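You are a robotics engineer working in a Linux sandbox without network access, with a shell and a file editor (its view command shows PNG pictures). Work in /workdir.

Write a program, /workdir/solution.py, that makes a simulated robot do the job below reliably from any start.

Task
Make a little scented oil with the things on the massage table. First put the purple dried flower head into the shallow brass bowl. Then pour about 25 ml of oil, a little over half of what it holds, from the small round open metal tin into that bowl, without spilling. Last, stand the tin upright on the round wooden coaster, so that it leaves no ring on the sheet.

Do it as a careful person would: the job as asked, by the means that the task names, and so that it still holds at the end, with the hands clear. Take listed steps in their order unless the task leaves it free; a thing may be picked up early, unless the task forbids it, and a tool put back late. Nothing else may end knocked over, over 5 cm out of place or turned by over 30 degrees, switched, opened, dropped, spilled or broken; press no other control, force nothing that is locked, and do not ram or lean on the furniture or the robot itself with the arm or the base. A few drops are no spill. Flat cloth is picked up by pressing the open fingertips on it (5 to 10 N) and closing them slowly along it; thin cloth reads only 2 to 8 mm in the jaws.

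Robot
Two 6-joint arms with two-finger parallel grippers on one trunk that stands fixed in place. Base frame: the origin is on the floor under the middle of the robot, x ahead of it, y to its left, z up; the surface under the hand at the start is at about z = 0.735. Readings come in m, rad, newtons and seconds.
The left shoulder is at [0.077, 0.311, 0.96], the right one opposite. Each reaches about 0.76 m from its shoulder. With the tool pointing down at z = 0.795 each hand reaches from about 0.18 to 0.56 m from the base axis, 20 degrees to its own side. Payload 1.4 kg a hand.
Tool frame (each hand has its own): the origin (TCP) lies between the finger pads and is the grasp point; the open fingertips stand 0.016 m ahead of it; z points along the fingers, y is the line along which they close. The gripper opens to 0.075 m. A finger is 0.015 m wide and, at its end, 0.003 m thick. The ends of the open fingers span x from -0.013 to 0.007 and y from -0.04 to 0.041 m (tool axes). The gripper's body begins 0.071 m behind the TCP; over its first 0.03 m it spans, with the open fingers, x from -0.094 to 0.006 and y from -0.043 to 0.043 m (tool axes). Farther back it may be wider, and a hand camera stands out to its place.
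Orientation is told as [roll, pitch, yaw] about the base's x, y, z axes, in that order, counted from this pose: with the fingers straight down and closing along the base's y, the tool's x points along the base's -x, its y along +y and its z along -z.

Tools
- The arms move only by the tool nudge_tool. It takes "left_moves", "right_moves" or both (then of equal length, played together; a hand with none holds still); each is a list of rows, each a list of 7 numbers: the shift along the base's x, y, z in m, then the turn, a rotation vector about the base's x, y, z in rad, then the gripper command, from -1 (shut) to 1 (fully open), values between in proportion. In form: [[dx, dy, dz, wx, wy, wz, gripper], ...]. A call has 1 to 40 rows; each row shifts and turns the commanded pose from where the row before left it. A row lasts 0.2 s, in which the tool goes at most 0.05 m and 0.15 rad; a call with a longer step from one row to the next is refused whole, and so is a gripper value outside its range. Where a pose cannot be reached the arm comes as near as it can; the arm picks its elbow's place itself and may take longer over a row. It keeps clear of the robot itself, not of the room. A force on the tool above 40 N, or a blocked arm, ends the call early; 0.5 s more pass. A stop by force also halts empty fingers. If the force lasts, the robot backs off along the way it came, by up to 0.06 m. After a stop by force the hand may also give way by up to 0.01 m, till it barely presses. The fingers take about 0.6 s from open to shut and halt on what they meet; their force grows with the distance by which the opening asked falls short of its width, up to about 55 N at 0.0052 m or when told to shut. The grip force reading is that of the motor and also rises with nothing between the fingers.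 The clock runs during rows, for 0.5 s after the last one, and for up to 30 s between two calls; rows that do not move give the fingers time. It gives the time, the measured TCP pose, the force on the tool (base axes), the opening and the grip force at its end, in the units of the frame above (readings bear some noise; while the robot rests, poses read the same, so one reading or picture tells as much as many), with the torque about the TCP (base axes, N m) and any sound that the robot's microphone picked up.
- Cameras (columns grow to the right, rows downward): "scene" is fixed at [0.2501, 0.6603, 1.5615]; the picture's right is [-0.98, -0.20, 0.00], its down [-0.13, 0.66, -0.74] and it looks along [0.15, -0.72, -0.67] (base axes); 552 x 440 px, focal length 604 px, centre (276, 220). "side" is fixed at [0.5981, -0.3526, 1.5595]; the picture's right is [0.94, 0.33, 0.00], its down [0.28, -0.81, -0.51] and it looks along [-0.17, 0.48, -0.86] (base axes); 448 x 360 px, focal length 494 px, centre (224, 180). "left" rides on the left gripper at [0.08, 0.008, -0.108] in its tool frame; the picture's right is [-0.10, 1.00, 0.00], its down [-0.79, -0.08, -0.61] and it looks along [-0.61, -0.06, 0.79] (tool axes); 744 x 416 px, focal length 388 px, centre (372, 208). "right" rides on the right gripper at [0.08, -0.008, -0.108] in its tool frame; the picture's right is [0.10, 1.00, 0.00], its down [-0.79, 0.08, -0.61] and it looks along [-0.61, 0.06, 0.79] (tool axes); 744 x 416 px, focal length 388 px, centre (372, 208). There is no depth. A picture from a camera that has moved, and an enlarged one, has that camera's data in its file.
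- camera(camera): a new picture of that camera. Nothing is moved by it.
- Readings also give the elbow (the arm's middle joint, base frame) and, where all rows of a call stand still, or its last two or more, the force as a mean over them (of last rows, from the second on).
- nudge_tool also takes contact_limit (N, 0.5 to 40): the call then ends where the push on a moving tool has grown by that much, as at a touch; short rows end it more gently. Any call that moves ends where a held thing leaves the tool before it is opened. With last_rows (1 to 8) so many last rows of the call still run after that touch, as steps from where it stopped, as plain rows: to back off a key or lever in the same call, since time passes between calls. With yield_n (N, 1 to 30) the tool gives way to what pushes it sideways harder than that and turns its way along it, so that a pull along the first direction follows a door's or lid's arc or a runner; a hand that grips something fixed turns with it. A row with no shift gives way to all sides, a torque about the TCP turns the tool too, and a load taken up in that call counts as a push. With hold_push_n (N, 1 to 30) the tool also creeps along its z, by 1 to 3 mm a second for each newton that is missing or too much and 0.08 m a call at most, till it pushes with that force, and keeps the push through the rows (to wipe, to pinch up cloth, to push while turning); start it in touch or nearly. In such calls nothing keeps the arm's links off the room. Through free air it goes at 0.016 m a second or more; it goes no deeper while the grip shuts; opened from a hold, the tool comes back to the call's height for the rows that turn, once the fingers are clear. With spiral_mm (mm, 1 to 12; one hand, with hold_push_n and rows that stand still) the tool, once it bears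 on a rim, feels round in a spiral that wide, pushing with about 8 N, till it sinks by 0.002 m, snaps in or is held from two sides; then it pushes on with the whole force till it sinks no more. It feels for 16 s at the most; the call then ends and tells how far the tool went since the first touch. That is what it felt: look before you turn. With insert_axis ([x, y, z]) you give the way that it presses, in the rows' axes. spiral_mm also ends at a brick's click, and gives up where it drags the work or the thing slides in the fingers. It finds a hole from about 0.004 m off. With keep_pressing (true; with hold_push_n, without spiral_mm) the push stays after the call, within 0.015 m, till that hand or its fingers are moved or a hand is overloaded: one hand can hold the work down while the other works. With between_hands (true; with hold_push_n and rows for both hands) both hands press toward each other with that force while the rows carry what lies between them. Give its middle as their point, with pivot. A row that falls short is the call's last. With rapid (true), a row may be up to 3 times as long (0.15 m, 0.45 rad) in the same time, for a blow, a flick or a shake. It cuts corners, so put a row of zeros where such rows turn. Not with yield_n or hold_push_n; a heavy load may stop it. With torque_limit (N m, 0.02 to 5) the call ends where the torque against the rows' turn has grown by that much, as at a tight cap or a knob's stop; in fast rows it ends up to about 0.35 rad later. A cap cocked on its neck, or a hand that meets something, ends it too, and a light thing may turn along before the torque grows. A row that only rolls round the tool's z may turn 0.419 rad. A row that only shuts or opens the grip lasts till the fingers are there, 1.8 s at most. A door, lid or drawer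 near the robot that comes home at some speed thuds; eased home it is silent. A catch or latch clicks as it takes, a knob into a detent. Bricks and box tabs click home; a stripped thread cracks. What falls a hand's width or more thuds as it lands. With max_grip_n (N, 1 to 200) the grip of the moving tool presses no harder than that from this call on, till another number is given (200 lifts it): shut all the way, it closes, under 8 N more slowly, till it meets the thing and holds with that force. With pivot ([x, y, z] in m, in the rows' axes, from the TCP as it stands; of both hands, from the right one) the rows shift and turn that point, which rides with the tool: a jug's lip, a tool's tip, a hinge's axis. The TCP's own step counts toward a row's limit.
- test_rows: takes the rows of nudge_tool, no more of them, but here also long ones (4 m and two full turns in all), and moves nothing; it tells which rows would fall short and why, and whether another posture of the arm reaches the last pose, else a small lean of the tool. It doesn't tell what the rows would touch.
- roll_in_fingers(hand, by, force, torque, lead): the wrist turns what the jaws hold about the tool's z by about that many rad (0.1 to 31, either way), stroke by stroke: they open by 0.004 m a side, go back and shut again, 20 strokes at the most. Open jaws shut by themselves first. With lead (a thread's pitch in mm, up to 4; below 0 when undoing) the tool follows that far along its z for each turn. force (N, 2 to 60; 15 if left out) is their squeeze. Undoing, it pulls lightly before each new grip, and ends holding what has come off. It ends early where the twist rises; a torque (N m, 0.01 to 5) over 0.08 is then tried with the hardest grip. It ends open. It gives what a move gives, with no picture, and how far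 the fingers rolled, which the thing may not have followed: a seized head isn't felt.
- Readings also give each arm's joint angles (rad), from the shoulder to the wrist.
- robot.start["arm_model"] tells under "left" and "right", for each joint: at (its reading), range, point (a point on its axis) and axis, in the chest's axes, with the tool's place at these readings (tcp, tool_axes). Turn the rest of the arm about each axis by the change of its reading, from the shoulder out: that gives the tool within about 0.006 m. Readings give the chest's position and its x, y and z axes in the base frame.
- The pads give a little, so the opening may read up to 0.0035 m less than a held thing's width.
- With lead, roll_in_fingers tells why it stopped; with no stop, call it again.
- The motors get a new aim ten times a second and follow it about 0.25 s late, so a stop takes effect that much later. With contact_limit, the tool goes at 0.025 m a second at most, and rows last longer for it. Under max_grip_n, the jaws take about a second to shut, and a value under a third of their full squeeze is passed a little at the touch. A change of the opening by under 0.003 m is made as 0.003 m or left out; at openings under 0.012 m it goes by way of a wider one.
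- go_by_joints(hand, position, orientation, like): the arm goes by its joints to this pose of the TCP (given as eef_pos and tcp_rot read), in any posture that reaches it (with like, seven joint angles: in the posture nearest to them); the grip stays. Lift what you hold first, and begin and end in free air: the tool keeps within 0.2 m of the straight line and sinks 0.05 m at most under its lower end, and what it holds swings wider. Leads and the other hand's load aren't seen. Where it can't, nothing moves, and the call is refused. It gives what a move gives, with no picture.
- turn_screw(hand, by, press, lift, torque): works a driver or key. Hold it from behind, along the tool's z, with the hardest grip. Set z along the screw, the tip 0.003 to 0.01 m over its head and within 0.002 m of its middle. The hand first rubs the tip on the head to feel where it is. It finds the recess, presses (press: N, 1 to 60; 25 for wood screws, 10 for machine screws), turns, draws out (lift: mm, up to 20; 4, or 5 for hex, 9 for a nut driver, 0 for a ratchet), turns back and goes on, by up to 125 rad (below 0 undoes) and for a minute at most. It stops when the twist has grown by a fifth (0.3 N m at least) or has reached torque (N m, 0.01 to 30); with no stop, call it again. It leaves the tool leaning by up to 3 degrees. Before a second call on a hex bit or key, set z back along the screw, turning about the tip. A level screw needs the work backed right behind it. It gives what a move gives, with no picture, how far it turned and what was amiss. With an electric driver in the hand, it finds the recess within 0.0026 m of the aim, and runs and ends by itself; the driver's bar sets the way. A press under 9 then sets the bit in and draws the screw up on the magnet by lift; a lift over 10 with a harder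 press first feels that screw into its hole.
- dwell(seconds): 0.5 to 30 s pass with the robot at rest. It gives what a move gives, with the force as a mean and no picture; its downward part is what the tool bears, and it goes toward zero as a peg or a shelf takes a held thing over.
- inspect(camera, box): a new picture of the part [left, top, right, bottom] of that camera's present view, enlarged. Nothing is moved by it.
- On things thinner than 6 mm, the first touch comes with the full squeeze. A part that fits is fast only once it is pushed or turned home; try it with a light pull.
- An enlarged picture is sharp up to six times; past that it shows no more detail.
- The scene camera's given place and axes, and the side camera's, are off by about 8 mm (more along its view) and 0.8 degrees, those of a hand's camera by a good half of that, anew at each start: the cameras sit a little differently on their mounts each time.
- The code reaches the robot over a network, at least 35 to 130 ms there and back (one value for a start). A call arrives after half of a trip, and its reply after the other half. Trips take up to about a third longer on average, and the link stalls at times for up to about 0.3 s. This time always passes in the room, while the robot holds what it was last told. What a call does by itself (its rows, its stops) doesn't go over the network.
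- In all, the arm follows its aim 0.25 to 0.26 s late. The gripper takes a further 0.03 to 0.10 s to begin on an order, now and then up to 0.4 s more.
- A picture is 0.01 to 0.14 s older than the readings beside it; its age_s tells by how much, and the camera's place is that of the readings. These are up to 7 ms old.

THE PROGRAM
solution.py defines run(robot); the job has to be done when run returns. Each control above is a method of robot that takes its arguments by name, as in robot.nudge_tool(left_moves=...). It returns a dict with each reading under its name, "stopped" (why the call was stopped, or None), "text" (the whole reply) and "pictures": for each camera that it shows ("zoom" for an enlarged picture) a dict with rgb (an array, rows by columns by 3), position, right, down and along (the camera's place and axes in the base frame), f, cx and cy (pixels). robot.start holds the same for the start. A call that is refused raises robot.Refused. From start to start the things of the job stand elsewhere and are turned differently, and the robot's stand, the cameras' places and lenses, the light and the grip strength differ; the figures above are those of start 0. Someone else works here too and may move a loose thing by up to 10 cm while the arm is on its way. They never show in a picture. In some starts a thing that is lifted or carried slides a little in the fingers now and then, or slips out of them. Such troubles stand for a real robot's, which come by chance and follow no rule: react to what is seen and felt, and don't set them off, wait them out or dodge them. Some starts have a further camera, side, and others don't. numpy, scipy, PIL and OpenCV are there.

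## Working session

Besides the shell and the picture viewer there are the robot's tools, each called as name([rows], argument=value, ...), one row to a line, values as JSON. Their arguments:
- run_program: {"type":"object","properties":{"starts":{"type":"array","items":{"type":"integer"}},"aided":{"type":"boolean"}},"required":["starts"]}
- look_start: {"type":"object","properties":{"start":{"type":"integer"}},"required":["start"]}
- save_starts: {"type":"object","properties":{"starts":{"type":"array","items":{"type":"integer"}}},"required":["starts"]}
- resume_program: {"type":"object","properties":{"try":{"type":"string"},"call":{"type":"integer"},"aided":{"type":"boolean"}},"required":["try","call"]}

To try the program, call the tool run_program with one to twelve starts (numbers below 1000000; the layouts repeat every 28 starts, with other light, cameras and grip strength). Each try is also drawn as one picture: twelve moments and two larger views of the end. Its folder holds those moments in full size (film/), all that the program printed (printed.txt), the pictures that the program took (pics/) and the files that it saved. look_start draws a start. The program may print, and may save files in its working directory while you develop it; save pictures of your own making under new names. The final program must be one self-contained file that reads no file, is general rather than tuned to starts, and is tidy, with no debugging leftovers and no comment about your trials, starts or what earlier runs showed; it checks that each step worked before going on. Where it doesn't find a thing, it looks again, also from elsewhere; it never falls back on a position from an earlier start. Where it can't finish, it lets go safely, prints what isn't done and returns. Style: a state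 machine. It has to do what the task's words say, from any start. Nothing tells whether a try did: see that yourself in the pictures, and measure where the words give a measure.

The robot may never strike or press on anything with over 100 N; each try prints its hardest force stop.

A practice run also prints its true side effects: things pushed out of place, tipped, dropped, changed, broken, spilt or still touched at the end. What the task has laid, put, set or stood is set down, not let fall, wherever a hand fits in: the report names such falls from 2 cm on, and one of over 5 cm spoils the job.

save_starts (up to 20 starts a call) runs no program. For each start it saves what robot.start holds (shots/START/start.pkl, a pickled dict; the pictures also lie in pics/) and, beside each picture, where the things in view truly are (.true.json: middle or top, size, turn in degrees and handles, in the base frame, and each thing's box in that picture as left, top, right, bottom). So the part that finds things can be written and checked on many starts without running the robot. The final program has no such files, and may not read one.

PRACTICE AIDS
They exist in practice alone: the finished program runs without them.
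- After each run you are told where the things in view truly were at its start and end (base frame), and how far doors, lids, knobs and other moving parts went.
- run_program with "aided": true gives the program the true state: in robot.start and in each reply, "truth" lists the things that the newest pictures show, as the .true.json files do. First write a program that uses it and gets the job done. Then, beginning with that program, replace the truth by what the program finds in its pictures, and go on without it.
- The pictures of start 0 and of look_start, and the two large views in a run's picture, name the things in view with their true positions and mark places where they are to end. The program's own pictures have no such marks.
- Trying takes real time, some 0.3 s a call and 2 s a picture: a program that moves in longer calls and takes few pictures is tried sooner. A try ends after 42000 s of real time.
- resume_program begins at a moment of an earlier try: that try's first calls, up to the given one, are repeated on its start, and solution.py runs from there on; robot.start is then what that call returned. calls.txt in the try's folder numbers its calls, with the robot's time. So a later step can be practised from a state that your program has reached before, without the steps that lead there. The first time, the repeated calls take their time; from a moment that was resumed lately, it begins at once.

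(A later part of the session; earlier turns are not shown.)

```bash
cd /workdir && cat src/c_tin.py src/d_world.py
```

```text
# ---------------------------------------------------------------- the tin and its oil

# The middle and the axis of the tin's rim, in the axes of a camera or of the tool that holds it.
Rim = namedtuple("Rim", "middle axis")


def oil_kept(tilt):
    """The most oil, in ml, that the tin keeps at a tilt."""
    x = TIN_INNER * np.linspace(-1, 1, 400)
    depth = np.maximum(TIN_DEPTH - (TIN_INNER - x) * np.tan(tilt), 0)
    return 2e6 * np.sum(depth * np.sqrt(TIN_INNER ** 2 - x ** 2)) * (x[1] - x[0])


def tilt_keeping(ml):
    tilts = np.linspace(MOST_TILT, 0, 120)
    return np.interp(ml, [oil_kept(tilt) for tilt in tilts], tilts)


def tin_points(rim):
    ring = TIN_OUTER * level_vector(np.linspace(0, 2 * np.pi, 20)) @ aligning(-UP, rim.axis).T
    return rim.middle + np.vstack([ring, ring - TIN_HEIGHT * rim.axis])


def rim_directions(middle, axis, angles):
    """Unit vectors in the plane of the rim; angle 0 points away from the camera."""
    away = unit(middle - (middle @ axis) * axis)
    return np.outer(np.cos(angles), away) + np.outer(np.sin(angles), np.cross(axis, away))


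def tin_edges(middle, axis):
    """Points on the tin's visible edges about the rim's middle, their outward directions in the
    picture, and which of them are on the rim's inner edge, where the inside is the darker."""
    around = rim_directions(middle, axis, (np.arange(60) + 0.5) * np.pi / 30)
    near = around[around @ middle < -TIN_OUTER - 0.01]
    inner, outer = (around, around) if unit(middle) @ axis < -0.06 else (around[:0], near)
    grazing = np.arccos(-TIN_OUTER / max(np.linalg.norm(np.cross(middle, axis)), TIN_OUTER))
    flanks = rim_directions(middle, axis, np.tile([grazing, -grazing], 8))
    points = np.vstack([TIN_INNER * inner, TIN_OUTER * outer, TIN_FOOT * near - TIN_HEIGHT * axis,
                        TIN_OUTER * flanks - np.outer(np.linspace(0.003, 0.02, 16), axis)])
    tangents = np.vstack([np.cross(axis, np.vstack([inner, outer, near])), np.tile(axis, (16, 1))])
    normals = np.cross(middle + points, tangents)
    return points, unit(normals[:, :2]), np.arange(len(points)) < len(inner)


def fit_rim(view, middle, axis, shifts, tips):
    """Fits the tin's edges to a picture, from the best of the given shifts and tips of a guess."""
    scale = view.f / middle[2]
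    blur = max(0.8, 0.00022 * scale)
    light = cv2.GaussianBlur(view.colour[..., 2], (0, 0), blur)
    slopes = cv2.merge([cv2.Sobel(light, cv2.CV_32F, *order, scale=blur / 8)
                        for order in ((1, 0), (0, 1))])

    def strength(pixels, normals, inner):
        slope = np.sum(sample(slopes, pixels) * normals, axis=-1) * view.shows(pixels)
        return np.where(inner, np.maximum(slope, -0.3 * slope), 0.7 * np.abs(slope))

    scores = []
    for tip in tips:
        points, normals, inner = tin_edges(middle, turn(tip) @ axis)
        edge = strength(view.pixel(middle + shifts[:, None] + points), normals, inner)
        scores.append(np.mean(edge / (edge + 0.03), axis=1))
    tip, shift = np.unravel_index(np.argmax(scores), np.shape(scores))
    expected_axis, middle, axis = axis, middle + shifts[shift], turn(tips[tip]) @ axis

    for reach in np.array([1.5, 1.5, 1.2, 1.0, 0.8, 0.8, 0.6, 0.6]) * max(0.001 * scale, 2):
        points, normals, inner = tin_edges(middle, axis)
        local, steps = middle + points, np.linspace(-reach, reach, 41)
        edge = strength(view.pixel(local) + steps[:, None, None] * normals, normals, inner)
        misses, peaks = steps[edge.argmax(axis=0)], edge.max(axis=0)
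        weights = peaks ** 2 / (peaks ** 2 + 0.015 ** 2) * (1 - (misses / reach) ** 2) ** 2
        along = np.column_stack([normals, -np.sum(normals * local[:, :2], axis=1) / local[:, 2]])
        along *= view.f / local[:, 2:]
        design = np.hstack([along, np.cross(points, along)])
        noise = 2 * blur
        prior = np.diag(np.repeat([0.03, 0.1], 3) ** -2.0)
        step = np.linalg.solve(design.T * weights @ design / noise ** 2 + prior,
                               design.T @ (weights * misses) / noise ** 2
                               + prior @ np.append(np.zeros(3), np.cross(axis, expected_axis)))
        middle, axis = middle + step[:3], turn(step[3:]) @ axis
    support = weights[inner].mean() if inner.any() else weights.mean()
    return Rim(middle, axis) if support > 0.4 else None


def find_rim(view, guess, reach, tips=(0.0,)):
    """Searches a picture for the tin's rim within reach of a guess in camera axes."""
    along, distance = unit(guess.middle), np.linalg.norm(guess.middle)
    across = unit(np.cross(along, guess.axis))
    aside = np.arange(-reach, reach, max(0.0009, distance / view.f))
    shifts = np.stack(grid(aside, aside, distance * np.linspace(-0.06, 0.06, 5)), axis=1)
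    return fit_rim(view, *guess, shifts @ [across, np.cross(along, across), along],
                   np.outer(tips, across))


def gauge_oil(view, rim, up):
    """The oil in the tin in ml, by where it meets the far wall; None if that is not seen."""
    depths, width = np.arange(0.0005, TIN_DEPTH + 0.001, 0.0001), 12
    around = TIN_INNER * rim_directions(rim.middle, rim.axis, np.linspace(-0.8, 0.8, 60))
    sunk = depths[:, None] + around @ up / (rim.axis @ up)
    wall = rim.middle + around - sunk[..., None] * rim.axis
    entry = wall * (rim.middle @ rim.axis) / (wall @ rim.axis)[..., None]
    seen = ((np.linalg.norm(entry - rim.middle, axis=-1) < TIN_INNER - 0.0004) & (sunk > 0.0005)
            & view.shows(view.pixel(wall)))
    seen = seen[width:] & seen[:-width]
    oily = sample(view.colour, view.pixel(wall)) @ [-1.5, 1.0, -0.3]
    steps = np.sum(seen * (oily[width:] - oily[:-width]), axis=1) / np.maximum(seen.sum(1), 20)
    height = TIN_DEPTH - MENISCUS - depths[steps.argmax() + width // 2]
    return 1e6 * np.pi * TIN_INNER ** 2 * height if steps.max() > 0.12 else None


# ---------------------------------------------------------------- what is where

# Where a thing stands: its x and y among the unknowns, and its height over the sheet.
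Spot = namedtuple("Spot", "slot height")
# A thing's place in camera axes; for the tin also the direction of the vertical.
Sighting = namedtuple("Sighting", "view spot local covariance up")
FINGERTIPS = np.array([[0.006, -0.0395, 0.0155], [0.006, 0.0395, 0.0155]])


def cross_matrix(v):
    return np.cross(np.eye(3), v)


class World:
    """Least-squares estimate of the things' places and of the errors of arms and cameras."""

    def __init__(self, linkages, cameras):
        self.linkages = linkages
        self.prior, self.spread, self.state = np.zeros(0), np.zeros(0), np.zeros(0)
        self.covariance = np.zeros((0, 0))
        self.sheet = self._unknowns([0.003], [SHEET_Z])
        self.feet = {h: self._unknowns([.004, .004, .004, .012, .012, .004]) for h in HANDS}
        self.offsets = {h: self._unknowns([.01, .01, .015, .04, .035, .05]) for h in HANDS}
        self.sag = {h: self._unknowns([1e-4, .0008, .001, .004, .006, .01],
                                      [0, .0008, .0005, .005, .005, .005]) for h in HANDS}
        self.mounts = {c: self._unknowns((0.55 if c in HANDS else 1.0)
                                         * np.array([.008, .008, .016, .012, .012, .012]))
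                       for c in cameras}
        self.spots, self.sightings, self.fingertips, self.stones = {}, [], {}, []

    def _unknowns(self, spread, mean=0.0):
        slot = slice(len(self.state), len(self.state) + len(spread))
        mean = np.zeros(len(spread)) + mean
        self.prior, self.state = np.append(self.prior, mean), np.append(self.state, mean)
        self.spread = np.append(self.spread, spread)
        self.covariance = np.pad(self.covariance, (0, len(mean)))
        self.covariance[slot, slot] = np.diag(np.square(spread))
        return slot

    @property
    def sheet_z(self):
        return self.state[self.sheet][0]

    def aloft(self, tcp):
        """Points raised, where need be, to the height at which hands travel."""
        return np.maximum(tcp, [-np.inf, -np.inf, self.sheet_z + TRAVEL_HEIGHT])

    def _position(self, spot):
        return np.append(self.state[spot.slot], self.sheet_z + spot.height)

    def place(self, kind):
        return self._position(self.spots[kind])

    def knows(self, kind):
        return kind in self.spots

    def forget(self, kind):
        self.spots.pop(kind, None)

    def expect(self, kind, place):
        height = SHAPES[kind].middle
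        if kind == "tin" and self.knows("coaster"):
            height += SHAPES["coaster"].height * (level_distance(place, self.place("coaster")) < 0.04)
        self.spots[kind] = Spot(self._unknowns([0.1, 0.1], place[:2]), height)

    def supposing(self, kind, place):
        """A copy of the world in which a thing stands at this place."""
        world = copy.copy(self)
        world.spots = dict(self.spots)
        world.expect(kind, place)
        return world

    def free_places(self, kind):
        """Places with room for a thing; they lie between things that were seen, so on the table."""
        seen = np.unique([self._position(sighting.spot) for sighting in self.sightings], axis=0)
        places = np.vstack([seen] + [np.linspace(*pair, 5)[1:-1] for pair in combinations(seen, 2)])
        gaps = [level_distance(places, self.place(name)) - SHAPES[name].radius for name in self.spots]
        gap = np.minimum(np.min(gaps, axis=0, initial=1), self.stone_distance(places) - 0.02)
        return places[np.broadcast_to(gap > SHAPES[kind].radius + 0.015, len(places))]

    def stone_distance(self, points):
        """How far points are from the place where the white stone was seen most often."""
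        if not self.stones:
            return np.inf
        stones = np.array(self.stones)
        votes = np.sum(level_distance(stones[:, None], stones) < 0.02, axis=1)
        return level_distance(points, stones[votes == votes.max()][-1])

    def _joint_error(self, hand, joints):
        torque = self.linkages[hand].gravity_torque(joints)
        return self.state[self.offsets[hand]] + self.state[self.sag[hand]] * torque

    def posture(self, hand, joints):
        """The true TCP, tool axes, joint points and joint axes that go with these readings."""
        linkage, foot = self.linkages[hand], self.state[self.feet[hand]]
        tcp, tool, points, hinges = linkage.forward(joints + self._joint_error(hand, joints))
        tilt = turn(foot[3:])
        shift = linkage.base + foot[:3] - tilt @ linkage.base
        return tilt @ tcp + shift, tilt @ tool, points @ tilt.T + shift, hinges @ tilt.T

    def joints_for(self, hand, tcp, axes):
        """The readings at which the tool truly has this pose."""
        linkage, foot = self.linkages[hand], self.state[self.feet[hand]]
        back = turn(-foot[3:])
        joints = linkage.inverse(linkage.base + back @ (tcp - linkage.base - foot[:3]), back @ axes)
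        return joints - self._joint_error(hand, joints)

    def camera_pose(self, camera, joints, place, axes):
        """True place and axes of a camera, and how its shift and turn vary with the unknowns."""
        slope = np.zeros((6, len(self.state)))
        if camera in HANDS:
            linkage = self.linkages[camera]
            read_tcp, read_tool, _, _ = linkage.forward(joints)
            tcp, tool, points, hinges = self.posture(camera, joints)
            place, axes = tcp + tool @ read_tool.T @ (place - read_tcp), tool @ read_tool.T @ axes
            motion = np.hstack([np.cross(hinges, place - points), hinges]).T
            slope[:, self.offsets[camera]] = motion
            slope[:, self.sag[camera]] = motion * linkage.gravity_torque(joints)
            slope[:, self.feet[camera]] = np.block([[np.eye(3), cross_matrix(points[0] - place)],
                                                    [np.zeros((3, 3)), np.eye(3)]])
        mount = self.state[self.mounts[camera]]
        slope[:, self.mounts[camera]] = np.kron(np.eye(2), axes)
        return place + axes @ mount[:3], axes @ turn(mount[3:]), slope

    def correct(self, view):
        view.place, view.axes, view.slope = self.camera_pose(view.camera, view.joints,
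                                                             view.read_place, view.read_axes)

    def sight_slope(self, view, spot):
        """How a thing's position in camera axes varies with the unknowns."""
        slope = cross_matrix(self._position(spot) - view.place) @ view.slope[3:] - view.slope[:3]
        slope[:2, spot.slot] += np.eye(2)
        slope[2, self.sheet] += 1
        return view.axes.T @ slope

    def worth_of(self, view, kinds):
        """How much sightings of these things in this view would tell."""
        if not kinds:
            return 0.0
        slope = np.vstack([self.sight_slope(view, self.spots[kind])[:2]
                           / (0.0005 + 0.003 * np.linalg.norm(self.place(kind) - view.place))
                           for kind in kinds])
        return np.linalg.slogdet(np.eye(len(slope)) + slope @ self.covariance @ slope.T)[1]

    def add(self, view, kind, local, covariance, up=None):
        """Takes in one sighting; a thing that is not where it was gets a new spot."""
        play = np.hypot(0.0005, 0.0015 * local[2]) if view.camera in HANDS else 0.0004
        covariance = covariance + play ** 2 * np.eye(3)
        before = dict(self.spots)
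        if kind not in before or self._surprise(view, kind, local, covariance) > 5:
            self.expect(kind, view.place + view.axes @ local)
            if self._surprise(view, kind, local, covariance) > 4:
                self.spots = before
                return False
        self.sightings.append(Sighting(view, self.spots[kind], local, covariance, up))
        self.solve()
        return True

    def _surprise(self, view, kind, local, covariance):
        self.correct(view)
        slope = self.sight_slope(view, self.spots[kind])
        miss = local - view.local(self.place(kind))
        return np.sqrt(miss @ np.linalg.solve(covariance + slope @ self.covariance @ slope.T, miss))

    def _equations(self):
        """Slope, miss and covariance of every measurement."""
        for view in {sighting.view for sighting in self.sightings}:
            self.correct(view)
        for view, spot, local, covariance, up in self.sightings:
            yield self.sight_slope(view, spot), local - view.local(self._position(spot)), covariance
            if up is not None:
                yield (view.axes.T @ cross_matrix(UP) @ view.slope[3:], up - UP @ view.axes,
                       0.01 ** 2 * np.eye(3))
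        for hand, tips in self.fingertips.items():
            mount = self.state[self.mounts[hand]]
            for nominal, seen in zip(*tips):
                tip = (nominal - mount[:3]) @ turn(mount[3:])
                flatten = np.column_stack([np.eye(2), -tip[:2] / tip[2]]) / tip[2]
                slope = np.zeros((2, len(self.state)))
                slope[:, self.mounts[hand]] = flatten @ np.hstack([-np.eye(3), cross_matrix(tip)])
                yield slope, seen - tip[:2] / tip[2], 0.002 ** 2 * np.eye(2)

    def solve(self):
        for tolerance in (100, 3):
            information = np.diag(self.spread ** -2)
            pull = information @ (self.prior - self.state)
            for slope, miss, covariance in self._equations():
                weight = np.linalg.inv(covariance)
                weight /= np.sqrt(1 + miss @ weight @ miss / tolerance ** 2)
                information += slope.T @ weight @ slope
                pull += slope.T @ weight @ miss
            self.covariance = np.linalg.inv(information)
            self.state = self.state + self.covariance @ pull
```

```bash
cd /workdir && cat src/e_plan.py
```

```text
# ---------------------------------------------------------------- choosing poses

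ASIDES = np.linspace(-1.7, 1.7, 23)
FLOWER_OPENING = 0.048
LIP_HEIGHT = SHAPES["bowl"].height + 0.038
NEW_GRIP_COST = 100.0

# A way to work at a thing: its cost, the tool's axes, and the TCP as seen from the thing.
Reach = namedtuple("Reach", "cost axes offset")
# A way to pour: its cost, the hand's heading, and the heading toward which the tin tips.
Pour = namedtuple("Pour", "cost yaw toward")


def grasp_offset(axes, kind):
    """The TCP, from a thing's middle, that sets the pads on its axis with the tips just clear."""
    height = {"flower": 0.010, "tin": 0.016}[kind]
    tcp_height = 0.003 - apply(axes, [0.007, 0, 0.016])[..., 2:]
    across = -(0.002 + 0.004 * axes[..., 2, :1] * (kind == "flower")) * axes[..., 0]
    pad = across + axes[..., 2] * (height - tcp_height - across[..., 2:]) / axes[..., 2, 2:]
    return (height - SHAPES[kind].middle) * UP - pad


def pad_overlap(hold):
    """How far down the held tin's wall the pads reach."""
    return min((0.016 - hold.middle[2]) / -hold.axis[2],
               (0.007 - hold.middle[0]) / max(-hold.axis[0], 0.1))


def level_axes(hold, yaw):
    """Tool axes with this heading that keep the held tin upright."""
    axes = tool_axes(yaw, np.arctan2(-hold.axis[0], -hold.axis[2]))
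    return aligning(apply(axes, hold.axis), UP) @ axes


def pouring_pose(hold, lip, yaw, toward, tilt):
    """The tool's pose with the tin tipped about its lip."""
    outward = level_vector(toward)
    tipping = turn(tilt * np.cross(UP, outward))
    axes = tipping @ level_axes(hold, yaw)
    return lip - TIN_OUTER * apply(tipping, outward) - apply(axes, hold.middle), axes


def standing_pose(hold, foot, yaw, tilt):
    """The tool's pose with the tin on the point foot, tipped back on its heel for more reach."""
    heel = np.asarray(tilt)[..., None]
    back = TIN_OUTER + TIN_HEIGHT * np.sin(heel) - 0.005 * (heel > 0)
    lip = foot + TIN_HEIGHT * np.cos(heel) * UP - back * level_vector(yaw)
    return pouring_pose(hold, lip, yaw, yaw + np.pi, heel)


class Planner:
    """Picks for one arm the headings and leans that are well in reach and clear of everything."""

    def __init__(self, world, hand):
        self.world, self.linkage = world, world.linkages[hand]

    def clearance(self, tcp, axes, opening=FULL_OPENING, target=None):
        """The least gap between the hand and the stand, the sheet or a thing other than target."""
        model = np.vstack(hand_parts(opening))
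        points = tcp[..., None, :] + model @ np.swapaxes(axes, -1, -2)
        heights = points[..., 2] - self.world.sheet_z
        gaps = [np.maximum(points[..., 0] - STAND_FRONT, points[..., 2] - STAND_TOP) - 0.008,
                level_distance(points, self.linkage.base) - 0.075,
                np.where(model[:, 2] < -0.03, heights, 1)]
        for kind in filter(self.world.knows, NEEDED):
            beside = level_distance(points, self.world.place(kind)) - SHAPES[kind].radius
            over = heights - SHAPES[kind].height
            if kind != target:
                gaps.append(np.maximum(beside, over))
            elif kind == "bowl":
                gaps.append(np.maximum(np.abs(beside + 0.004) - 0.004, over))
        return np.min(gaps, axis=(0, -1))

    def cost(self, tcp, axes, opening=FULL_OPENING, target=None):
        margin, gap = self.linkage.margin(tcp, axes), self.clearance(tcp, axes, opening, target)
        cost = 2 * np.exp(-np.abs(margin) / 0.1) + 4 * np.exp(-np.abs(gap) / 0.008)
        return np.where((margin > 0.03) & (gap > 0.003), cost, np.inf)

    def _best_reach(self, kind, asides, axes, offsets, opening, extra=0.0):
        tcp = self.world.place(kind) + offsets
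        way_down = [tcp + share * (self.world.aloft(tcp) - tcp) for share in (0, 0.4, 1)]
        costs = np.max([self.cost(point, axes, opening, kind) for point in way_down], axis=0)
        costs += 0.3 * asides ** 2 + extra
        for side in (-1, 1):
            finger = tcp + side * (opening / 2 + 0.005) * axes[..., 1]
            costs += 3 * np.exp(-(self.world.stone_distance(finger) / 0.035) ** 2)
        best = costs.argmin()
        return Reach(costs[best], axes[best], offsets[best])

    def _yaws(self, kind, asides=ASIDES):
        return self.linkage.azimuth(self.world.place(kind)) + asides

    def grasp(self, kind, tilt):
        """The best grasp, with the cost of the steps after it; tilt is that of the pouring."""
        if kind == "flower":
            options = [(self.flower_grasp(), None)]
        else:
            options = map(self._tin_grasp, np.linspace(0, 0.92, 24))
        return min((grasp._replace(cost=grasp.cost + self.later_cost(hold, tilt))
                    if np.isfinite(grasp.cost) else grasp for grasp, hold in options),
                   key=lambda grasp: grasp.cost)

    def later_cost(self, hold, tilt):
        """The cost of the steps left for the flower, or for the tin in this hold."""
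        if hold is None:
            return min(self.flower_release().cost, NEW_GRIP_COST)
        pouring = self.pours(hold, tilt)[0].cost if tilt else 0.0
        return min(pouring + self.tin_release(hold, "coaster").cost, NEW_GRIP_COST)

    def flower_grasp(self):
        asides, leans = grid(ASIDES, np.linspace(-0.3, 0.9, 17))
        axes = tool_axes(self._yaws("flower", asides), leans)
        return self._best_reach("flower", asides, axes, grasp_offset(axes, "flower"),
                                FLOWER_OPENING, 2 * (leans - 0.1) ** 2)

    def flower_release(self):
        asides, leans, shifts, gaps = grid(ASIDES[1::2], np.linspace(0, 1, 11), (0, 0.012, 0.024),
                                           (0.003, 0.014, 0.03))
        yaws = self._yaws("bowl", asides)
        axes = tool_axes(yaws, leans)
        heights = gaps + BOWL_FLOOR + SHAPES["flower"].middle - SHAPES["bowl"].middle
        offsets = shifts[:, None] * level_vector(yaws) + heights[:, None] * UP - 0.01 * axes[..., 2]
        return self._best_reach("bowl", asides, axes, offsets, FLOWER_OPENING,
                                2 * (leans - 0.2) ** 2 + 80 * shifts + (gaps / 0.007) ** 2)

    def _tin_grasp(self, lean):
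        axes = tool_axes(self._yaws("tin"), lean)
        grasp = self._best_reach("tin", ASIDES, axes, grasp_offset(axes, "tin"), FULL_OPENING,
                                 6 * (lean - 0.25) ** 2)
        return grasp, Rim((TIN_HEIGHT / 2 * UP - grasp.offset) @ grasp.axes, UP @ grasp.axes)

    def tin_release(self, hold, kind):
        """The best way to stand the tin on the coaster, or at the place given to the tin itself."""
        asides, tilts = grid(ASIDES, (0, 0.08, 0.16, 0.24, 0.32))
        offsets, axes = standing_pose(hold, self.footing(kind) - self.world.place(kind),
                                      self._yaws(kind, asides), tilts)
        return self._best_reach(kind, asides, axes, offsets, FULL_OPENING, 50 * tilts)

    def footing(self, kind):
        return self.world.place(kind) + SHAPES[kind].middle * (-UP if kind == "tin" else UP)

    def lip(self):
        return self.world.place("bowl") + (LIP_HEIGHT - SHAPES["bowl"].middle) * UP

    def pours(self, hold, tilt):
        """The ways to pour between the fingers, the best one first."""
        asides, backward, skews = grid(ASIDES, (0, 1), (-0.6, -0.3, 0, 0.3, 0.6))
        yaws = self._yaws("bowl", asides)
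        towards = yaws + np.pi * backward + skews
        costs = np.max([self.cost(*pouring_pose(hold, self.lip(), yaws, towards, share * tilt))
                        for share in (0, 0.55, 1.05)], axis=0)
        costs += 0.3 * asides ** 2 + 0.3 * backward + 2 * skews ** 2
        return sorted(map(Pour, costs, yaws, towards))

    def pour_from(self, origin, hold, tilt):
        """The best way to pour that the hand can get to from this pose, or None."""
        for way in self.pours(hold, tilt):
            goal = pouring_pose(hold, self.lip(), way.yaw, way.toward, 0)
            if np.isfinite(way.cost) and self.way_is_free(origin, goal):
                return way
        return None

    def way_is_free(self, origin, goal):
        ends = [(self.world.aloft(tcp), axes) for tcp, axes in (origin, goal)]
        return np.isfinite(self.cost(*self.linkage.swing(*ends, np.linspace(0.1, 0.9, 12)))).all()

    def viewpoints(self, kind):
        """Easy poses, over everything on the sheet, that turn the hand's camera toward a thing."""
        place = self.world.place(kind)
        asides, leans, backs, sides, heights = grid(
            np.linspace(-1.2, 1.2, 7), (0, 0.25, 0.5), (0.02, 0.08, 0.14, 0.2), (-0.07, 0, 0.07),
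            (0.005, 0.06))
        axes = tool_axes(self._yaws(kind, asides), leans)
        tcp = (self.world.aloft(place) - backs[:, None] * level_vector(heading(axes))
               + sides[:, None] * axes[..., 1] + heights[:, None] * UP)
        easy = (self.cost(tcp, axes) < 0.7) & (np.abs(tcp[:, 1]) < max(0.42, abs(place[1])))
        return tcp[easy], axes[easy]
```

```bash
cd /workdir && cat src/f_arm.py src/g_eyes.py
```

```text
# ---------------------------------------------------------------- arms

class Setback(Exception):
    """A step did not work out; the message says what was seen or felt."""


def eased_calls(seconds):
    """Shares of a move at the ends of its rows, call by call, each with a soft start and stop."""
    rows = int(np.ceil(seconds / ROW_SECONDS)) + 4
    calls = int(np.ceil(rows / 40))
    s = np.linspace(0, 1, rows // calls + 1)[1:]
    return [(call + s - np.sin(2 * np.pi * s) / (2 * np.pi)) / calls for call in range(calls)]


class Arm:
    """Moves one hand to true poses, making up for reading errors and joint friction."""

    FRICTION = np.array([.004, .009, .006, .005, .005, .005])
    BACKLASH = np.array([.0024, .0005, 0, 0, .001, .0005])

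    def __init__(self, robot, hand, world, readings):
        self.robot, self.hand, self.world, self.readings = robot, hand, world, readings
        self.linkage, self.planner = world.linkages[hand], Planner(world, hand)
        self.grip, self.slack = 1.0, np.zeros(6)
        self.load = self.hold = None
        self._restart_from_reading()

    @property
    def joints(self):
        return self.linkage.angles(self.readings[self.hand + "_joint angles"]) + self.slack

    @property
    def opening(self):
        return self.readings[self.hand + "_grip_width"]

    @property
    def push(self):
        return self.readings[self.hand + "_contact_force"][2]

    def read_pose(self):
        rotation = Rotation.from_euler("xyz", self.readings[self.hand + "_tcp_rot"])
        return np.array(self.readings[self.hand + "_eef_pos"]), rotation.as_matrix() @ FINGERS_DOWN

    def pose(self):
        return self.world.posture(self.hand, self.joints)[:2]

    def aim(self):
        return self.world.posture(self.hand, self.aimed_joints)[:2]

    def solids(self, with_links):
        """The convex parts of the hand and of a tin in it, as point sets in the base frame."""
        tcp, axes, joints, _ = self.world.posture(self.hand, self.joints)
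        parts = hand_parts(self.opening)[:None if with_links else 2]
        parts += [tin_points(self.hold)] if self.hold else []
        corners = np.stack(grid(*[(-0.045, 0.045)] * 3), axis=1)
        links = [np.vstack([a + corners, b + corners]) for a, b in zip(joints, joints[1:])]
        return [tcp + part @ axes.T for part in parts] + links * with_links

    def grips(self, kind):
        narrowest, widest = {"flower": (0.012, 0.034), "tin": (0.053, 0.064)}[kind]
        return narrowest < self.opening < widest

    def _restart_from_reading(self):
        self.command, self.aimed_joints, self.trim = self.read_pose(), self.joints, np.zeros(6)

    def _row(self):
        """The row that takes the command to the aimed joints plus their trim."""
        tcp, axes, _, _ = self.linkage.forward(
            np.clip(self.aimed_joints + self.trim, Linkage.LOW, Linkage.HIGH))
        step = np.append(tcp - self.command[0], turn_vector(axes @ self.command[1].T))
        self.command = tcp, axes
        return step.tolist() + [self.grip]

    def _send(self, rows, **options):
        try:
            reply = self.robot.nudge_tool(**{self.hand + "_moves": rows}, **options)
        except self.robot.Refused as refusal:
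            self._restart_from_reading()
            raise Setback(f"a move was refused: {refusal}") from refusal
        before = self.joints
        self.readings.update(reply)
        self.slack = np.clip(self.slack + before - self.joints, -self.BACKLASH, self.BACKLASH)
        short = [f"{key}: {reply[key]}" for key in reply if "out of reach" in key]
        if reply["stopped"] or short:
            self._restart_from_reading()
            raise Setback(f"the {self.hand} arm stopped: {reply['stopped'] or short[0]}")

    def follow(self, tcps, frames):
        """Goes through true poses, one row each."""
        rows = []
        for tcp, axes in zip(tcps, frames):
            joints = self.world.joints_for(self.hand, tcp, axes)
            change, self.aimed_joints = joints - self.aimed_joints, joints
            self.trim += ((self.FRICTION * np.sign(change) - self.trim)
                          * np.minimum(1, np.abs(change) / 0.03))
            rows.append(self._row())
        self._send(rows)

    def move(self, tcp, axes, speed=0.09):
        origin = self.aim()
        length = max(np.linalg.norm(tcp - origin[0]),
                     0.35 * np.linalg.norm(turn_vector(axes @ origin[1].T)))
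        for shares in eased_calls(length / speed):
            self.follow(*self.linkage.swing(origin, (tcp, axes), shares))

    def settle(self, tolerance=0.0012):
        """Leans the command against the joints' friction until the hand is at its aim."""
        for _ in range(8):
            (tcp, axes), (wanted_tcp, wanted_axes) = self.pose(), self.aim()
            if (np.linalg.norm(tcp - wanted_tcp) < tolerance
                    and np.linalg.norm(turn_vector(axes @ wanted_axes.T)) < 6 * tolerance):
                return
            self.trim += 0.8 * np.clip(self.aimed_joints - self.joints, -0.03, 0.03)
            self._send([self._row()])

    def touch_down(self, gap):
        """Lowers the load over the gap that is left, in steps, until the hand follows no more."""
        tcp, axes = self.aim()
        goal = tcp - gap * UP
        self.move(goal + 0.003 * UP, axes, 0.01)
        free_push, heights = self.push, []
        for depth in np.arange(-0.002, 0.014, 0.001):
            self.follow([goal - depth * UP], [axes])
            heights.append(self.pose()[0][2] - goal[2])
            stalled = len(heights) > 3 and heights[-4] - heights[-1] < 0.0008
            if self.push > free_push + 6 or (stalled and heights[-1] < 0.0015):
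                break
        self.move(goal + heights[-1] * UP, axes, 0.01)
        if abs(heights[-1]) > 0.007:
            raise Setback(f"the {self.load} came to rest {1000 * heights[-1]:.0f} mm off its height")

    def rise(self):
        """Goes straight up until the hand is over everything on the sheet."""
        tcp, axes = self.aim()
        if self.world.aloft(tcp)[2] > tcp[2] + 0.003:
            self.move(self.world.aloft(tcp), axes, 0.025 if self.load else 0.05)

    def travel(self, tcp, axes):
        """Goes to a pose over the top of everything on the sheet."""
        speed = 0.05 if self.load else 0.09
        self.rise()
        self.move(self.world.aloft(tcp), axes, speed)
        if tcp[2] < self.world.aloft(tcp)[2]:
            self.move(tcp, axes, speed / 2)

    def turn_to(self, inward, radius, lean):
        """Goes to a pose high over the sheet, turned inward by an angle; a held tin stays upright."""
        if self.hold:
            yaw = max(inward, -0.3) * self.linkage.mirror
            offset, axes = 0.42 * level_vector(yaw) - 0.11 * UP, level_axes(self.hold, yaw)
        else:
            yaw = inward * self.linkage.mirror
            offset, axes = radius * level_vector(yaw) + 0.02 * UP, tool_axes(yaw, lean)
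        if np.linalg.norm(self.linkage.base + offset - self.aim()[0]) > 0.03:
            self.travel(self.linkage.base + offset, axes)

    def park(self):
        self.turn_to(-0.8, 0.25, 0.1)

    def set_opening(self, opening, rows=1):
        """Takes the jaws to an opening; more rows do it more gently."""
        openings = np.linspace(self.opening, opening, rows + 1)[1:]
        grips = np.clip(2 * openings / FULL_OPENING - 1, -1, 1).tolist()
        self.grip = grips[-1]
        self._send([[0.0] * 6 + [grip] for grip in grips + grips[-1:]])

    def let_go(self, opening):
        self.load = self.hold = None
        self.set_opening(opening, 4)

    def squeeze(self, force):
        """Shuts the jaws with a bounded force and waits until they stand still."""
        self.grip = -1.0
        for _ in range(8):
            before = self.opening
            self._send([[0.0] * 6 + [self.grip]] * 3, max_grip_n=force)
            if abs(self.opening - before) < 0.0004:
                return


# ---------------------------------------------------------------- looking

class Eyes:
    """Takes pictures and feeds what they show into the estimate of the world."""

    def __init__(self, robot, world, arms):
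        self.robot, self.world, self.arms = robot, world, arms
        self.fixed = [camera for camera in robot.start["pictures"] if camera not in HANDS]
        self.lightest, self.templates, self.visited, self.oil_readings = {}, {}, [], []
        for camera in HANDS + tuple(self.fixed):
            self.look(camera, robot.start["pictures"].get(camera))

    def look(self, camera, picture=None):
        """A new view, which names the things that it has seen and those that it finds missing."""
        view = self._view(camera, picture or self.robot.camera(camera=camera)["pictures"][camera])
        if camera in HANDS and self.arms[camera].opening > FULL_OPENING - 0.001:
            self._note_open_hand(view)
        held = [arm.load for arm in self.arms.values()]
        for kind in [kind for kind in NEEDED if kind not in held]:
            if self._sight(view, kind):
                view.seen.add(kind)
            elif self.world.knows(kind) and is_missing(view, kind, self.world.place(kind)):
                view.missing.add(kind)
            if kind == "tin" and self.world.knows(kind) and kind not in view.missing:
                view.hide(tin_points(Rim(self.world.place(kind) - TIN_HEIGHT / 2 * UP, -UP)))
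        stones = find_blobs(view, "stone", self.world.sheet_z + SHAPES["stone"].middle)
        self.world.stones += [stone.place for stone in stones[:1]]
        return view

    def _view(self, camera, picture):
        view = View(camera, picture, self.arms[camera].joints if camera in HANDS else None)
        self.world.correct(view)
        for hand in [camera] if camera in HANDS else HANDS:
            for solid in self.arms[hand].solids(with_links=hand != camera):
                view.hide(solid)
        return view

    def _enlarge(self, view, local):
        """An enlarged view of a tin that lies at this place in camera axes."""
        middle, reach = view.pixel(local), 0.046 * view.f * np.linalg.norm(local) / local[2] ** 2
        box = np.clip([middle - reach, middle + reach], 0, view.size).astype(int)
        reply = self.robot.inspect(camera=view.camera, box=box.ravel().tolist())
        return self._view(view.camera, reply["pictures"]["zoom"])

    def _note_open_hand(self, view):
        """Keeps how the camera sits on the hand, and finds the fingertips, which tell that better."""
        hand, (tcp, axes) = view.camera, self.arms[view.camera].read_pose()
        self.templates[hand] = view, (view.read_place - tcp) @ axes, axes.T @ view.read_axes
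        self.lightest[hand] = np.maximum(self.lightest.get(hand, -9), view.colour[..., 2])
        nominal = (tcp + FINGERTIPS @ axes.T - view.read_place) @ view.read_axes
        tips = find_fingertips(self.lightest[hand], view.pixel(nominal))
        if tips is not None:
            self.world.fingertips[hand] = nominal, (tips - view.centre) / view.f

    def _sight(self, view, kind):
        """Measures a thing where it should be or, if it is not there, where it shows instead."""
        world = self.world
        blobs = find_blobs(view, kind, world.sheet_z + SHAPES[kind].middle)
        if world.knows(kind):
            place = world.place(kind)
            if self._measure(view, kind, patch_about(view, kind, place), place):
                return True
            blobs = [blob for blob in blobs if level_distance(blob.place, place) < 0.14]
        return any(self._measure(view, kind, blob.hull, blob.place) for blob in blobs[:3])

    def _measure(self, view, kind, hull, guess):
        if hull is None:
            return False
        if kind == "tin":
            return self._measure_tin(view, guess)
        fitted = fit_outline(view, kind, hull, guess)
        return fitted is not None and self.world.add(view, kind, *fitted)

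    def _measure_tin(self, view, guess):
        middle, up = view.local(guess + TIN_HEIGHT / 2 * UP), UP @ view.axes
        if view.shows(view.pixel(middle + tin_edges(middle, up)[0])).mean() < 0.7:
            return False
        view = self._enlarge(view, middle)
        rim = find_rim(view, Rim(middle, up), 0.012)
        if rim is None or angle_between(rim.axis, up) > 0.12:
            return False
        covariance = 0.0003 ** 2 * np.eye(3) + 0.008 ** 2 * np.outer(rim.middle, rim.middle)
        if not self.world.add(view, "tin", rim.middle - TIN_HEIGHT / 2 * rim.axis, covariance, rim.axis):
            return False
        self._gauge(view, rim, rim.axis)
        return True

    def _gauge(self, view, rim, up):
        ml = gauge_oil(view, rim, up) if angle_between(rim.axis, up) < 0.1 else None
        if ml is not None:
            self.oil_readings.append(ml)

    def held_tin(self, view):
        """Measures how the tin now sits in the jaws, and its oil if the camera can see that."""
        arm = self.arms[view.camera]
        tcp, axes = arm.pose()
        guess = Rim(view.local(tcp + axes @ arm.hold.middle), axes @ arm.hold.axis @ view.axes)
        view = self._enlarge(view, guess.middle)
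        view.hidden[:] = 0
        rim = (find_rim(view, guess, 0.006, np.linspace(-0.15, 0.15, 7))
               or find_rim(view, guess, 0.014, np.linspace(-0.42, 0.42, 13)))
        if rim is not None:
            arm.hold = Rim((view.place + view.axes @ rim.middle - tcp) @ axes, view.axes @ rim.axis @ axes)
            self._gauge(view, rim, UP @ view.axes)

    def flower_near(self, view, place, distance):
        """Whether the view shows the flower about this place, as in the jaws or in the bowl."""
        whole = hull_area(view.project(place + outline_points("flower")))
        return any(hull_area(hull) > 0.2 * whole
                   and level_distance(view.on_plane(hull.mean(axis=0), place[2]), place) < distance
                   for hull in patches(view, "flower"))

    def study(self, arm, kind, count):
        """Looks at a thing from the new viewpoints that tell the most; says if it was seen."""
        seen = False
        for _ in range(count):
            arm.travel(*self._best_viewpoint(arm, kind))
            seen |= kind in self.look(arm.hand).seen
        return seen

    def _best_viewpoint(self, arm, kind):
        world, (template, mount_place, mount_axes) = self.world, self.templates[arm.hand]
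        view, options = copy.copy(template), []
        tcps, frames = arm.planner.viewpoints(kind)
        for i in np.random.default_rng(len(self.visited)).permutation(len(tcps))[:150]:
            view.read_place, view.read_axes = tcps[i] + frames[i] @ mount_place, frames[i] @ mount_axes
            view.joints = arm.linkage.inverse(tcps[i], frames[i])
            world.correct(view)
            shown = [name for name in world.spots if view.shows(
                view.project(world.place(name) + 1.3 * outline_points(name)), border=15).all()]
            gain = world.worth_of(view, shown) + 100 * (kind in shown)
            gain -= sum(10 for place in self.visited if np.linalg.norm(place - view.place) < 0.03)
            options.append((gain, i, view.place))
        if not options:
            raise Setback(f"the {arm.hand} hand cannot get a view of the {kind}")
        _, best, place = max(options)
        self.visited.append(place)
        return tcps[best], frames[best]

    def search(self, kinds):
        """Looks from more and more places until all these things are found."""
        places = self._search_places()
        while not all(map(self.world.knows, kinds)):
            cameras = next(places, None)
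            if cameras is None:
                missing = [kind for kind in kinds if not self.world.knows(kind)]
                raise Setback("no camera shows the " + " or the ".join(missing))
            for camera in cameras:
                self.look(camera)

    def _search_places(self):
        yield self.fixed
        for arm in self.arms.values():
            arm.park()
        yield self.fixed
        for arm in sorted(self.arms.values(), key=lambda arm: bool(arm.load)):
            for pose in ((.0, .26, .0), (.6, .26, .0), (.5, .36, .2), (-.2, .36, .2)):
                arm.turn_to(*pose)
                yield [arm.hand] + self.fixed
            arm.park()
```

```bash
cd /workdir && cat src/h_job.py dev.py
```

```text
# ---------------------------------------------------------------- the job

class Job:
    """The state machine: each state does one step, checks it and returns the next state."""

    MOST_SETBACKS = 14
    ML_TOLERANCE = 3.0
    ML_HELD_BACK = 0.7

    def __init__(self, robot):
        self.robot = robot
        self.world = World({hand: Linkage(hand, robot.start) for hand in HANDS},
                           set(robot.start["pictures"]).union(HANDS))
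        readings = dict(robot.start)
        self.arms = {hand: Arm(robot, hand, self.world, readings) for hand in HANDS}
        self.eyes = Eyes(robot, self.world, self.arms)
        self.arm = self.arms["right"]
        self.flower_released = self.flower_done = self.tin_released = self.tin_done = False
        self.first_ml = self.tin_ml = None
        self.extra_tilt = self.last_tilt = 0.0

    @property
    def poured_ml(self):
        return 0.0 if self.first_ml is None else self.first_ml - self.tin_ml

    @property
    def oil_done(self):
        return self.poured_ml > POUR_ML - self.ML_TOLERANCE

    def run(self):
        state, setbacks = self.take_stock, 0
        while state:
            try:
                state = state()
            except (Setback, self.robot.Refused) as trouble:
                print(f"{state.__name__}: {trouble}")
                setbacks += 1
                state = (self.take_stock if setbacks < self.MOST_SETBACKS
                         else self.withdraw if setbacks < self.MOST_SETBACKS + 3 else None)
        self.report()

    def report(self):
        steps = {"flower in the bowl": self.flower_done, "oil poured": self.oil_done,
                 "tin on the coaster": self.tin_done}
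        undone = [step for step, done in steps.items() if not done]
        print("Not done: " + ", ".join(undone) if undone else "Done",
              f"(about {self.poured_ml:.0f} ml poured)")

    # ------------------------------------------------------------ states

    def take_stock(self):
        """Gets the hand clear, finds what is still needed and chooses the step to go on with."""
        arm = self.arm
        if arm.load and not arm.grips(arm.load):
            self.flower_released = arm.load == "flower"
            arm.load = arm.hold = None
        if not arm.load and arm.grip < 0:
            arm.set_opening(min(FULL_OPENING, max(FLOWER_OPENING, arm.opening + 0.02)), 3)
        arm.rise()
        if not arm.load:
            arm.set_opening(FULL_OPENING)
        if self.flower_released:
            return self.check_flower
        self.world.forget(arm.load)
        self.eyes.search([kind for kind in NEEDED if kind != arm.load
                          and not (kind == "flower" and self.flower_done)])
        if arm.load and not self._grip_serves():
            return self.set_aside
        if not self.flower_done:
            return self.put_flower if arm.load else self.pick_flower
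        if not arm.load:
            return self.check_tin if self.tin_released else self.pick_tin
        return self.stand_tin if self.oil_done else self.pour

    def pick_flower(self):
        arm = self._choose_arm("flower")
        self._study("flower", 3)
        grasp = self._pose_at("flower", arm.planner.flower_grasp())
        self._come_down("flower", grasp, (0.06,), FLOWER_OPENING)
        arm.set_opening(FLOWER_OPENING)
        self._come_down("flower", grasp, (0.025, 0.006, 0.0), FLOWER_OPENING)
        taken_from = grasp()
        self._take("flower", (4,))
        if not self.eyes.flower_near(self.eyes.look(arm.hand), arm.pose()[0] - 0.01 * UP, 0.03):
            arm.move(*taken_from, 0.04)
            arm.let_go(FLOWER_OPENING)
            raise Setback("the flower does not show in the jaws")
        return self.take_stock

    def put_flower(self):
        release = self._pose_at("bowl", self.arm.planner.flower_release())
        self._come_down("bowl", release, (0.075, 0.045, 0.008, 0.0), FLOWER_OPENING)
        self.arm.let_go(self.arm.opening + 0.016)
        self.flower_released = True
        return self.take_stock

    def check_flower(self):
        for _ in range(3):
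            self.eyes.search(["bowl"])
            view = self.eyes.look(self.arm.hand)
            if self.eyes.flower_near(view, self.world.place("bowl") - 0.012 * UP, 0.042):
                self.flower_released, self.flower_done = False, True
                self.world.forget("flower")
                return self.take_stock
            if "flower" in view.seen:
                break
            release = self.arm.planner.flower_release()
            self.arm.travel(self.world.place("bowl") + release.offset + 0.13 * UP, release.axes)
        self.flower_released = False
        raise Setback("the flower does not show in the bowl")

    def pick_tin(self):
        self._note_oil()
        arm = self._choose_arm("tin")
        self.eyes.study(arm, "coaster", 2)
        self._study_tin(3)
        if self.tin_ml is None:
            raise Setback("the oil's level does not show in the tin")
        grasp = self._pose_at("tin", arm.planner.grasp("tin", self._pouring_tilt()))
        self._come_down("tin", grasp, (0.06, 0.03, 0.006, 0.0))
        self._take("tin", (6, 20))
        return self.take_stock

    def pour(self):
        arm, tilt = self.arm, self._pouring_tilt()
        way = arm.planner.pour_from(arm.aim(), arm.hold, tilt)
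        if way is None:
            return self.set_aside

        def pose(angle=0.0):
            return pouring_pose(arm.hold, arm.planner.lip(), way.yaw, way.toward, angle)

        self._come_down("bowl", pose, (0.06, 0.02, 0.0))
        self.first_ml = self.first_ml or self.tin_ml
        self._tip(pose, tilt)
        self.last_tilt, self.tin_ml = tilt, oil_kept(tilt - self.extra_tilt)
        self.robot.dwell(seconds=3)
        self.eyes.oil_readings.clear()
        self.eyes.held_tin(self.eyes.look(arm.hand))
        self._check_oil()
        return self.take_stock

    def stand_tin(self):
        self._stand_on("coaster")
        self.tin_released = True
        return self.take_stock

    def check_tin(self):
        self._study_tin(2)
        self.tin_released = False
        self._check_oil()
        offset = level_distance(self.world.place("tin"), self.world.place("coaster"))
        if offset > 0.012:
            raise Setback(f"the tin stands {1000 * offset:.0f} mm off the coaster's middle")
        self.tin_done = True
        return self.withdraw

    def set_aside(self):
        """Sets the load down where either hand can take it with a grip that serves."""
        kind, tilt = self.arm.load, self._pouring_tilt()
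        options = [(cost + min(Planner(world, hand).grasp(kind, tilt).cost for hand in HANDS), world)
                   for cost, world in self._ways_to_set_down()]
        cost, world = min(options, key=lambda option: option[0], default=(np.inf, None))
        if cost >= NEW_GRIP_COST:
            self.world.spots.clear()
            raise Setback(f"neither arm can take the {kind} to where it has to go")
        self._set_down(world.place(kind))
        raise Setback(f"the {kind} had to be set down for a new grip")

    def withdraw(self):
        """Sets down what is still held and takes the hand away."""
        if self.arm.load:
            for _, world in self._ways_to_set_down()[:1]:
                self._set_down(world.place(self.arm.load))
        self.arm.park()

    # ------------------------------------------------------------ parts of states

    def _choose_arm(self, kind):
        costs = {arm: arm.planner.grasp(kind, self._pouring_tilt()).cost for arm in self.arms.values()}
        best, other = sorted(costs, key=costs.get)
        if not np.isfinite(costs[best]):
            self.world.spots.clear()
            raise Setback(f"neither hand gets at the {kind}")
        self.arm = best
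        other.park()
        return best

    def _grip_serves(self):
        """Whether the load sits deep enough in the jaws and can be taken where it has to go."""
        arm = self.arm
        if arm.hold and not self.oil_done and pad_overlap(arm.hold) < 0.009:
            return False
        return arm.planner.later_cost(arm.hold, self._pouring_tilt()) < NEW_GRIP_COST

    def _ways_to_set_down(self):
        """The cost and the world that result from each free place in reach, the best one first."""
        arm, ways = self.arm, []
        self.world.forget(arm.load)
        for camera in self.eyes.fixed:
            self.eyes.look(camera)
        for place in self.world.free_places(arm.load):
            planner = Planner(self.world.supposing(arm.load, place), arm.hand)
            reach = planner.tin_release(arm.hold, "tin") if arm.hold else planner.flower_grasp()
            if np.isfinite(reach.cost):
                ways.append((reach.cost + 10 * level_distance(place, arm.pose()[0]), planner.world))
        return sorted(ways, key=lambda way: way[0])

    def _set_down(self, place):
        arm = self.arm
        self.world.expect(arm.load, place)
        if arm.hold:
            self._stand_on("tin")
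        else:
            pose = self._pose_at("flower", arm.planner.flower_grasp())
            self._come_down("flower", pose, (0.06, 0.003), FLOWER_OPENING)
            arm.let_go(FLOWER_OPENING)

    def _stand_on(self, kind):
        arm = self.arm
        axes = self._pose_at(kind, arm.planner.tin_release(arm.hold, kind))()[1]
        yaw, tilt = heading(axes), np.round(angle_between(axes @ arm.hold.axis, UP), 3)
        self._come_down(kind, lambda: standing_pose(arm.hold, arm.planner.footing(kind), yaw, tilt),
                        (0.06, 0.025, 0.012))
        arm.touch_down(0.012)
        self.world.expect("tin", self.world.place(kind))
        self.eyes.oil_readings.clear()
        arm.let_go(FULL_OPENING)

    def _pose_at(self, kind, reach):
        """A function that gives the planned pose for the newest estimate of the thing's place."""
        if not np.isfinite(reach.cost):
            raise Setback(f"the {kind} is out of the {self.arm.hand} hand's reach")
        return lambda: (self.world.place(kind) + reach.offset, reach.axes)

    def _come_down(self, kind, pose, heights, opening=FULL_OPENING):
        """Comes down on a thing by stages, checking at each that it is still there and free."""
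        arm, planned = self.arm, self.world.place(kind)
        for height in heights:
            tcp, axes = pose()
            if height > 0.05:
                arm.travel(self.world.aloft(tcp + height * UP), axes)
                self._watch(kind, planned, self.eyes.fixed)
            elif arm.planner.clearance(tcp, axes, opening, kind) < 0:
                raise Setback(f"there is no longer room for the hand at the {kind}")
            else:
                arm.move(tcp + height * UP, axes, 0.02)
                arm.settle()
                self._watch(kind, planned)

    def _watch(self, kind, planned, other_cameras=()):
        """Checks that the hand still has its load and that the things have stayed in place."""
        arm = self.arm
        if arm.load and not arm.grips(arm.load):
            raise Setback(f"the jaws no longer hold the {arm.load}")
        views = [self.eyes.look(camera) for camera in (*other_cameras, arm.hand)]
        if arm.hold:
            self.eyes.held_tin(views[-1])
        for name in NEEDED:
            if any(name in view.missing for view in views) and not any(name in view.seen for view in views):
                self.world.forget(name)
                raise Setback(f"the {name} does not show where it was")
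        if level_distance(self.world.place(kind), planned) > 0.012:
            raise Setback(f"the {kind} is not where it was")

    def _take(self, kind, forces):
        arm = self.arm
        for force in forces:
            arm.squeeze(force)
        if not arm.grips(kind):
            raise Setback(f"the jaws shut to {1000 * arm.opening:.0f} mm, which is not the {kind}")
        tcp, axes = arm.pose()
        if kind == "tin":
            arm.hold = Rim((self.world.place(kind) + TIN_HEIGHT / 2 * UP - tcp) @ axes, UP @ axes)
        arm.load = kind
        self.world.forget(kind)
        arm.rise()
        if arm.hold:
            self.eyes.held_tin(self.eyes.look(arm.hand))

    def _study(self, kind, count):
        if not self.eyes.study(self.arm, kind, count):
            self.world.forget(kind)
            raise Setback(f"the {kind} does not show where it was expected")

    def _study_tin(self, count):
        self._study("tin", count)
        self._note_oil()

    def _pouring_tilt(self):
        """The tilt that lets out just short of the measure, since oil cannot be taken back."""
        if self.oil_done:
            return 0.0
        full = self.first_ml or self.tin_ml or 1.6 * POUR_ML
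        return min(tilt_keeping(full - POUR_ML + self.ML_HELD_BACK) + self.extra_tilt, MOST_TILT)

    def _tip(self, pose, tilt):
        """Tips the tin by stages, watching the bowl and the grip, and always rights it again."""
        arm, planned, upright = self.arm, self.world.place("bowl"), pose()
        try:
            for stage in np.linspace(tilt_keeping(self.tin_ml) - 0.1, tilt - 0.05, 5):
                arm.move(*pose(stage), 0.02)
                self._watch("bowl", planned)
                upright = pose()
            arm.move(*pose(tilt), 0.02)
            arm.settle()
            self.robot.dwell(seconds=6)
        finally:
            arm.move(*upright, 0.06)

    def _note_oil(self):
        """Takes in the readings of the oil's level; after pouring they tell if the tilt fell short."""
        if not self.eyes.oil_readings:
            return
        ml = np.median(self.eyes.oil_readings)
        if not self.last_tilt:
            self.tin_ml = ml
        elif ml > self.tin_ml:
            self.tin_ml = ml
            self.extra_tilt = np.clip(self.last_tilt - tilt_keeping(ml), 0, 0.2)

    def _check_oil(self):
        self._note_oil()
        if not self.oil_done:
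            raise Setback(f"only {self.poured_ml:.0f} ml have left the tin")


def run(robot):
    Job(robot).run()


# ======== DEV
import pickle,time,traceback
NAMES={'dried flower head':'flower','singing bowl':'bowl','empty balm tin':'tin','wooden coaster':'coaster','howlite stone':'stone'}
class Spy:
    def __init__(s,r): s.r=r;s.start=r.start;s.Refused=r.Refused;s.T={};s.t=0;s.n=0;s.note(r.start)
    def note(s,x): s.T.update({NAMES[t['name']]:t for t in x.get('truth',[]) if t['name'] in NAMES});s.t=x.get('time',s.t)
    def __getattr__(s,n):
        def f(**k):
            s.n+=1;x=getattr(s.r,n)(**k);s.note(x)
            odd={k:v for k,v in x.items() if k not in s.start and 'mean force' not in k and 'allow a turn' not in k and k!='taken' and 'times;' not in k}
            if odd or x.get('stopped'): P('   ODD',odd,x.get('stopped'))
            return x
        return f
def run(robot):
    global P
    np.set_printoptions(precision=1,suppress=True,linewidth=250)
    R=Spy(robot);out=open('dev.txt','w');P=lambda *a:print(f'{R.n:3} {R.t:5.0f}',*a,file=out,flush=True);X=lambda k:np.array(R.T[k]['centre'])
    def wrap(cls,name,after=None,before=None):
        f=getattr(cls,name);f=getattr(f,'orig',f)
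        def g(self,*a,**k):
            if before: before(self,*a)
            try: r=f(self,*a,**k)
            except Setback as e:
                if before: P('SETBACK',name,e)
                raise
            if after: after(self,r,*a)
            return r
        g.__name__=name;g.orig=f;setattr(cls,name,g)
    for n in 'take_stock pick_flower put_flower check_flower pick_tin pour stand_tin check_tin set_aside withdraw'.split(): wrap(Job,n,before=lambda s,n=n:P('==',n))
    def looked(e,v,*a):
        W=e.world;s=' '.join(f"{k[0] if k not in v.seen else k[0].upper()}{((W.place(k)-X(k))*1e3 if k in R.T else W.place(k)*1e3)[:2]}" for k in NEEDED if W.knows(k))
        P('look',v.camera,s,f'z{(W.sheet_z-.735)*1e3:.1f}',(e.arms[v.camera].pose()[0]*1e3).round() if v.camera in HANDS else '',np.array(e.oil_readings[-1:]) if 'tin' in v.seen else '','MISSING %s'%v.missing if v.missing else '')
    wrap(Eyes,'look',looked)
    def held(e,ml,v,*a):
        arm=e.arms[v.camera];p,A=arm.pose();h=arm.hold;c=p+A@(h.middle-.013*h.axis)
        P('   hold',h.middle*1e3,np.degrees([np.arctan2(-h.axis[0],-h.axis[2]),h.axis[1]]),'tilt',round(np.degrees(angle_between(A@h.axis,UP)),1),'ml',len(e.oil_readings),np.array(e.oil_readings[-1:]),'ov',round(pad_overlap(h)*1e3),(R.T['tin']['tilt'],(c-X('tin'))*1e3) if R.T else '',arm.opening,arm.readings[arm.hand+'_grip_force'])
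    wrap(Eyes,'held_tin',held)
    wrap(Arm,'squeeze',lambda a,r,f:P('   squeeze',f,a.opening,a.readings[a.hand+'_grip_force']))
    wrap(Arm,'touch_down',lambda a,r,g:P('   down',a.pose()[0]*1e3,a.aim()[0]*1e3,a.readings[a.hand+'_contact_force']))
    wrap(Arm,'follow',lambda a,r,t,f:len(t)==1 and P('   res',round(a.pose()[0][2]*1e3,1),round(a.aim()[0][2]*1e3,1),a.push))
    wrap(Planner,'pour_from',lambda p,r,*a:P('   way',r and np.array([r.cost,r.yaw-p.linkage.azimuth(p.lip()),r.toward-r.yaw])))
    job=Job(R)
    try:
        EXPERIMENT(job,R) if 'EXPERIMENT' in globals() else job.run()
    except Exception: P(traceback.format_exc());print(traceback.format_exc()[-600:])
    W=job.world
    for h in HANDS: P(h,'feet',W.state[W.feet[h]]*1e3,'off',W.state[W.offsets[h]]*1e3,'mount',W.state[W.mounts[h]]*1e3)
    P('ml',job.first_ml,job.tin_ml,np.degrees(job.last_tilt),np.degrees(job.extra_tilt))
```

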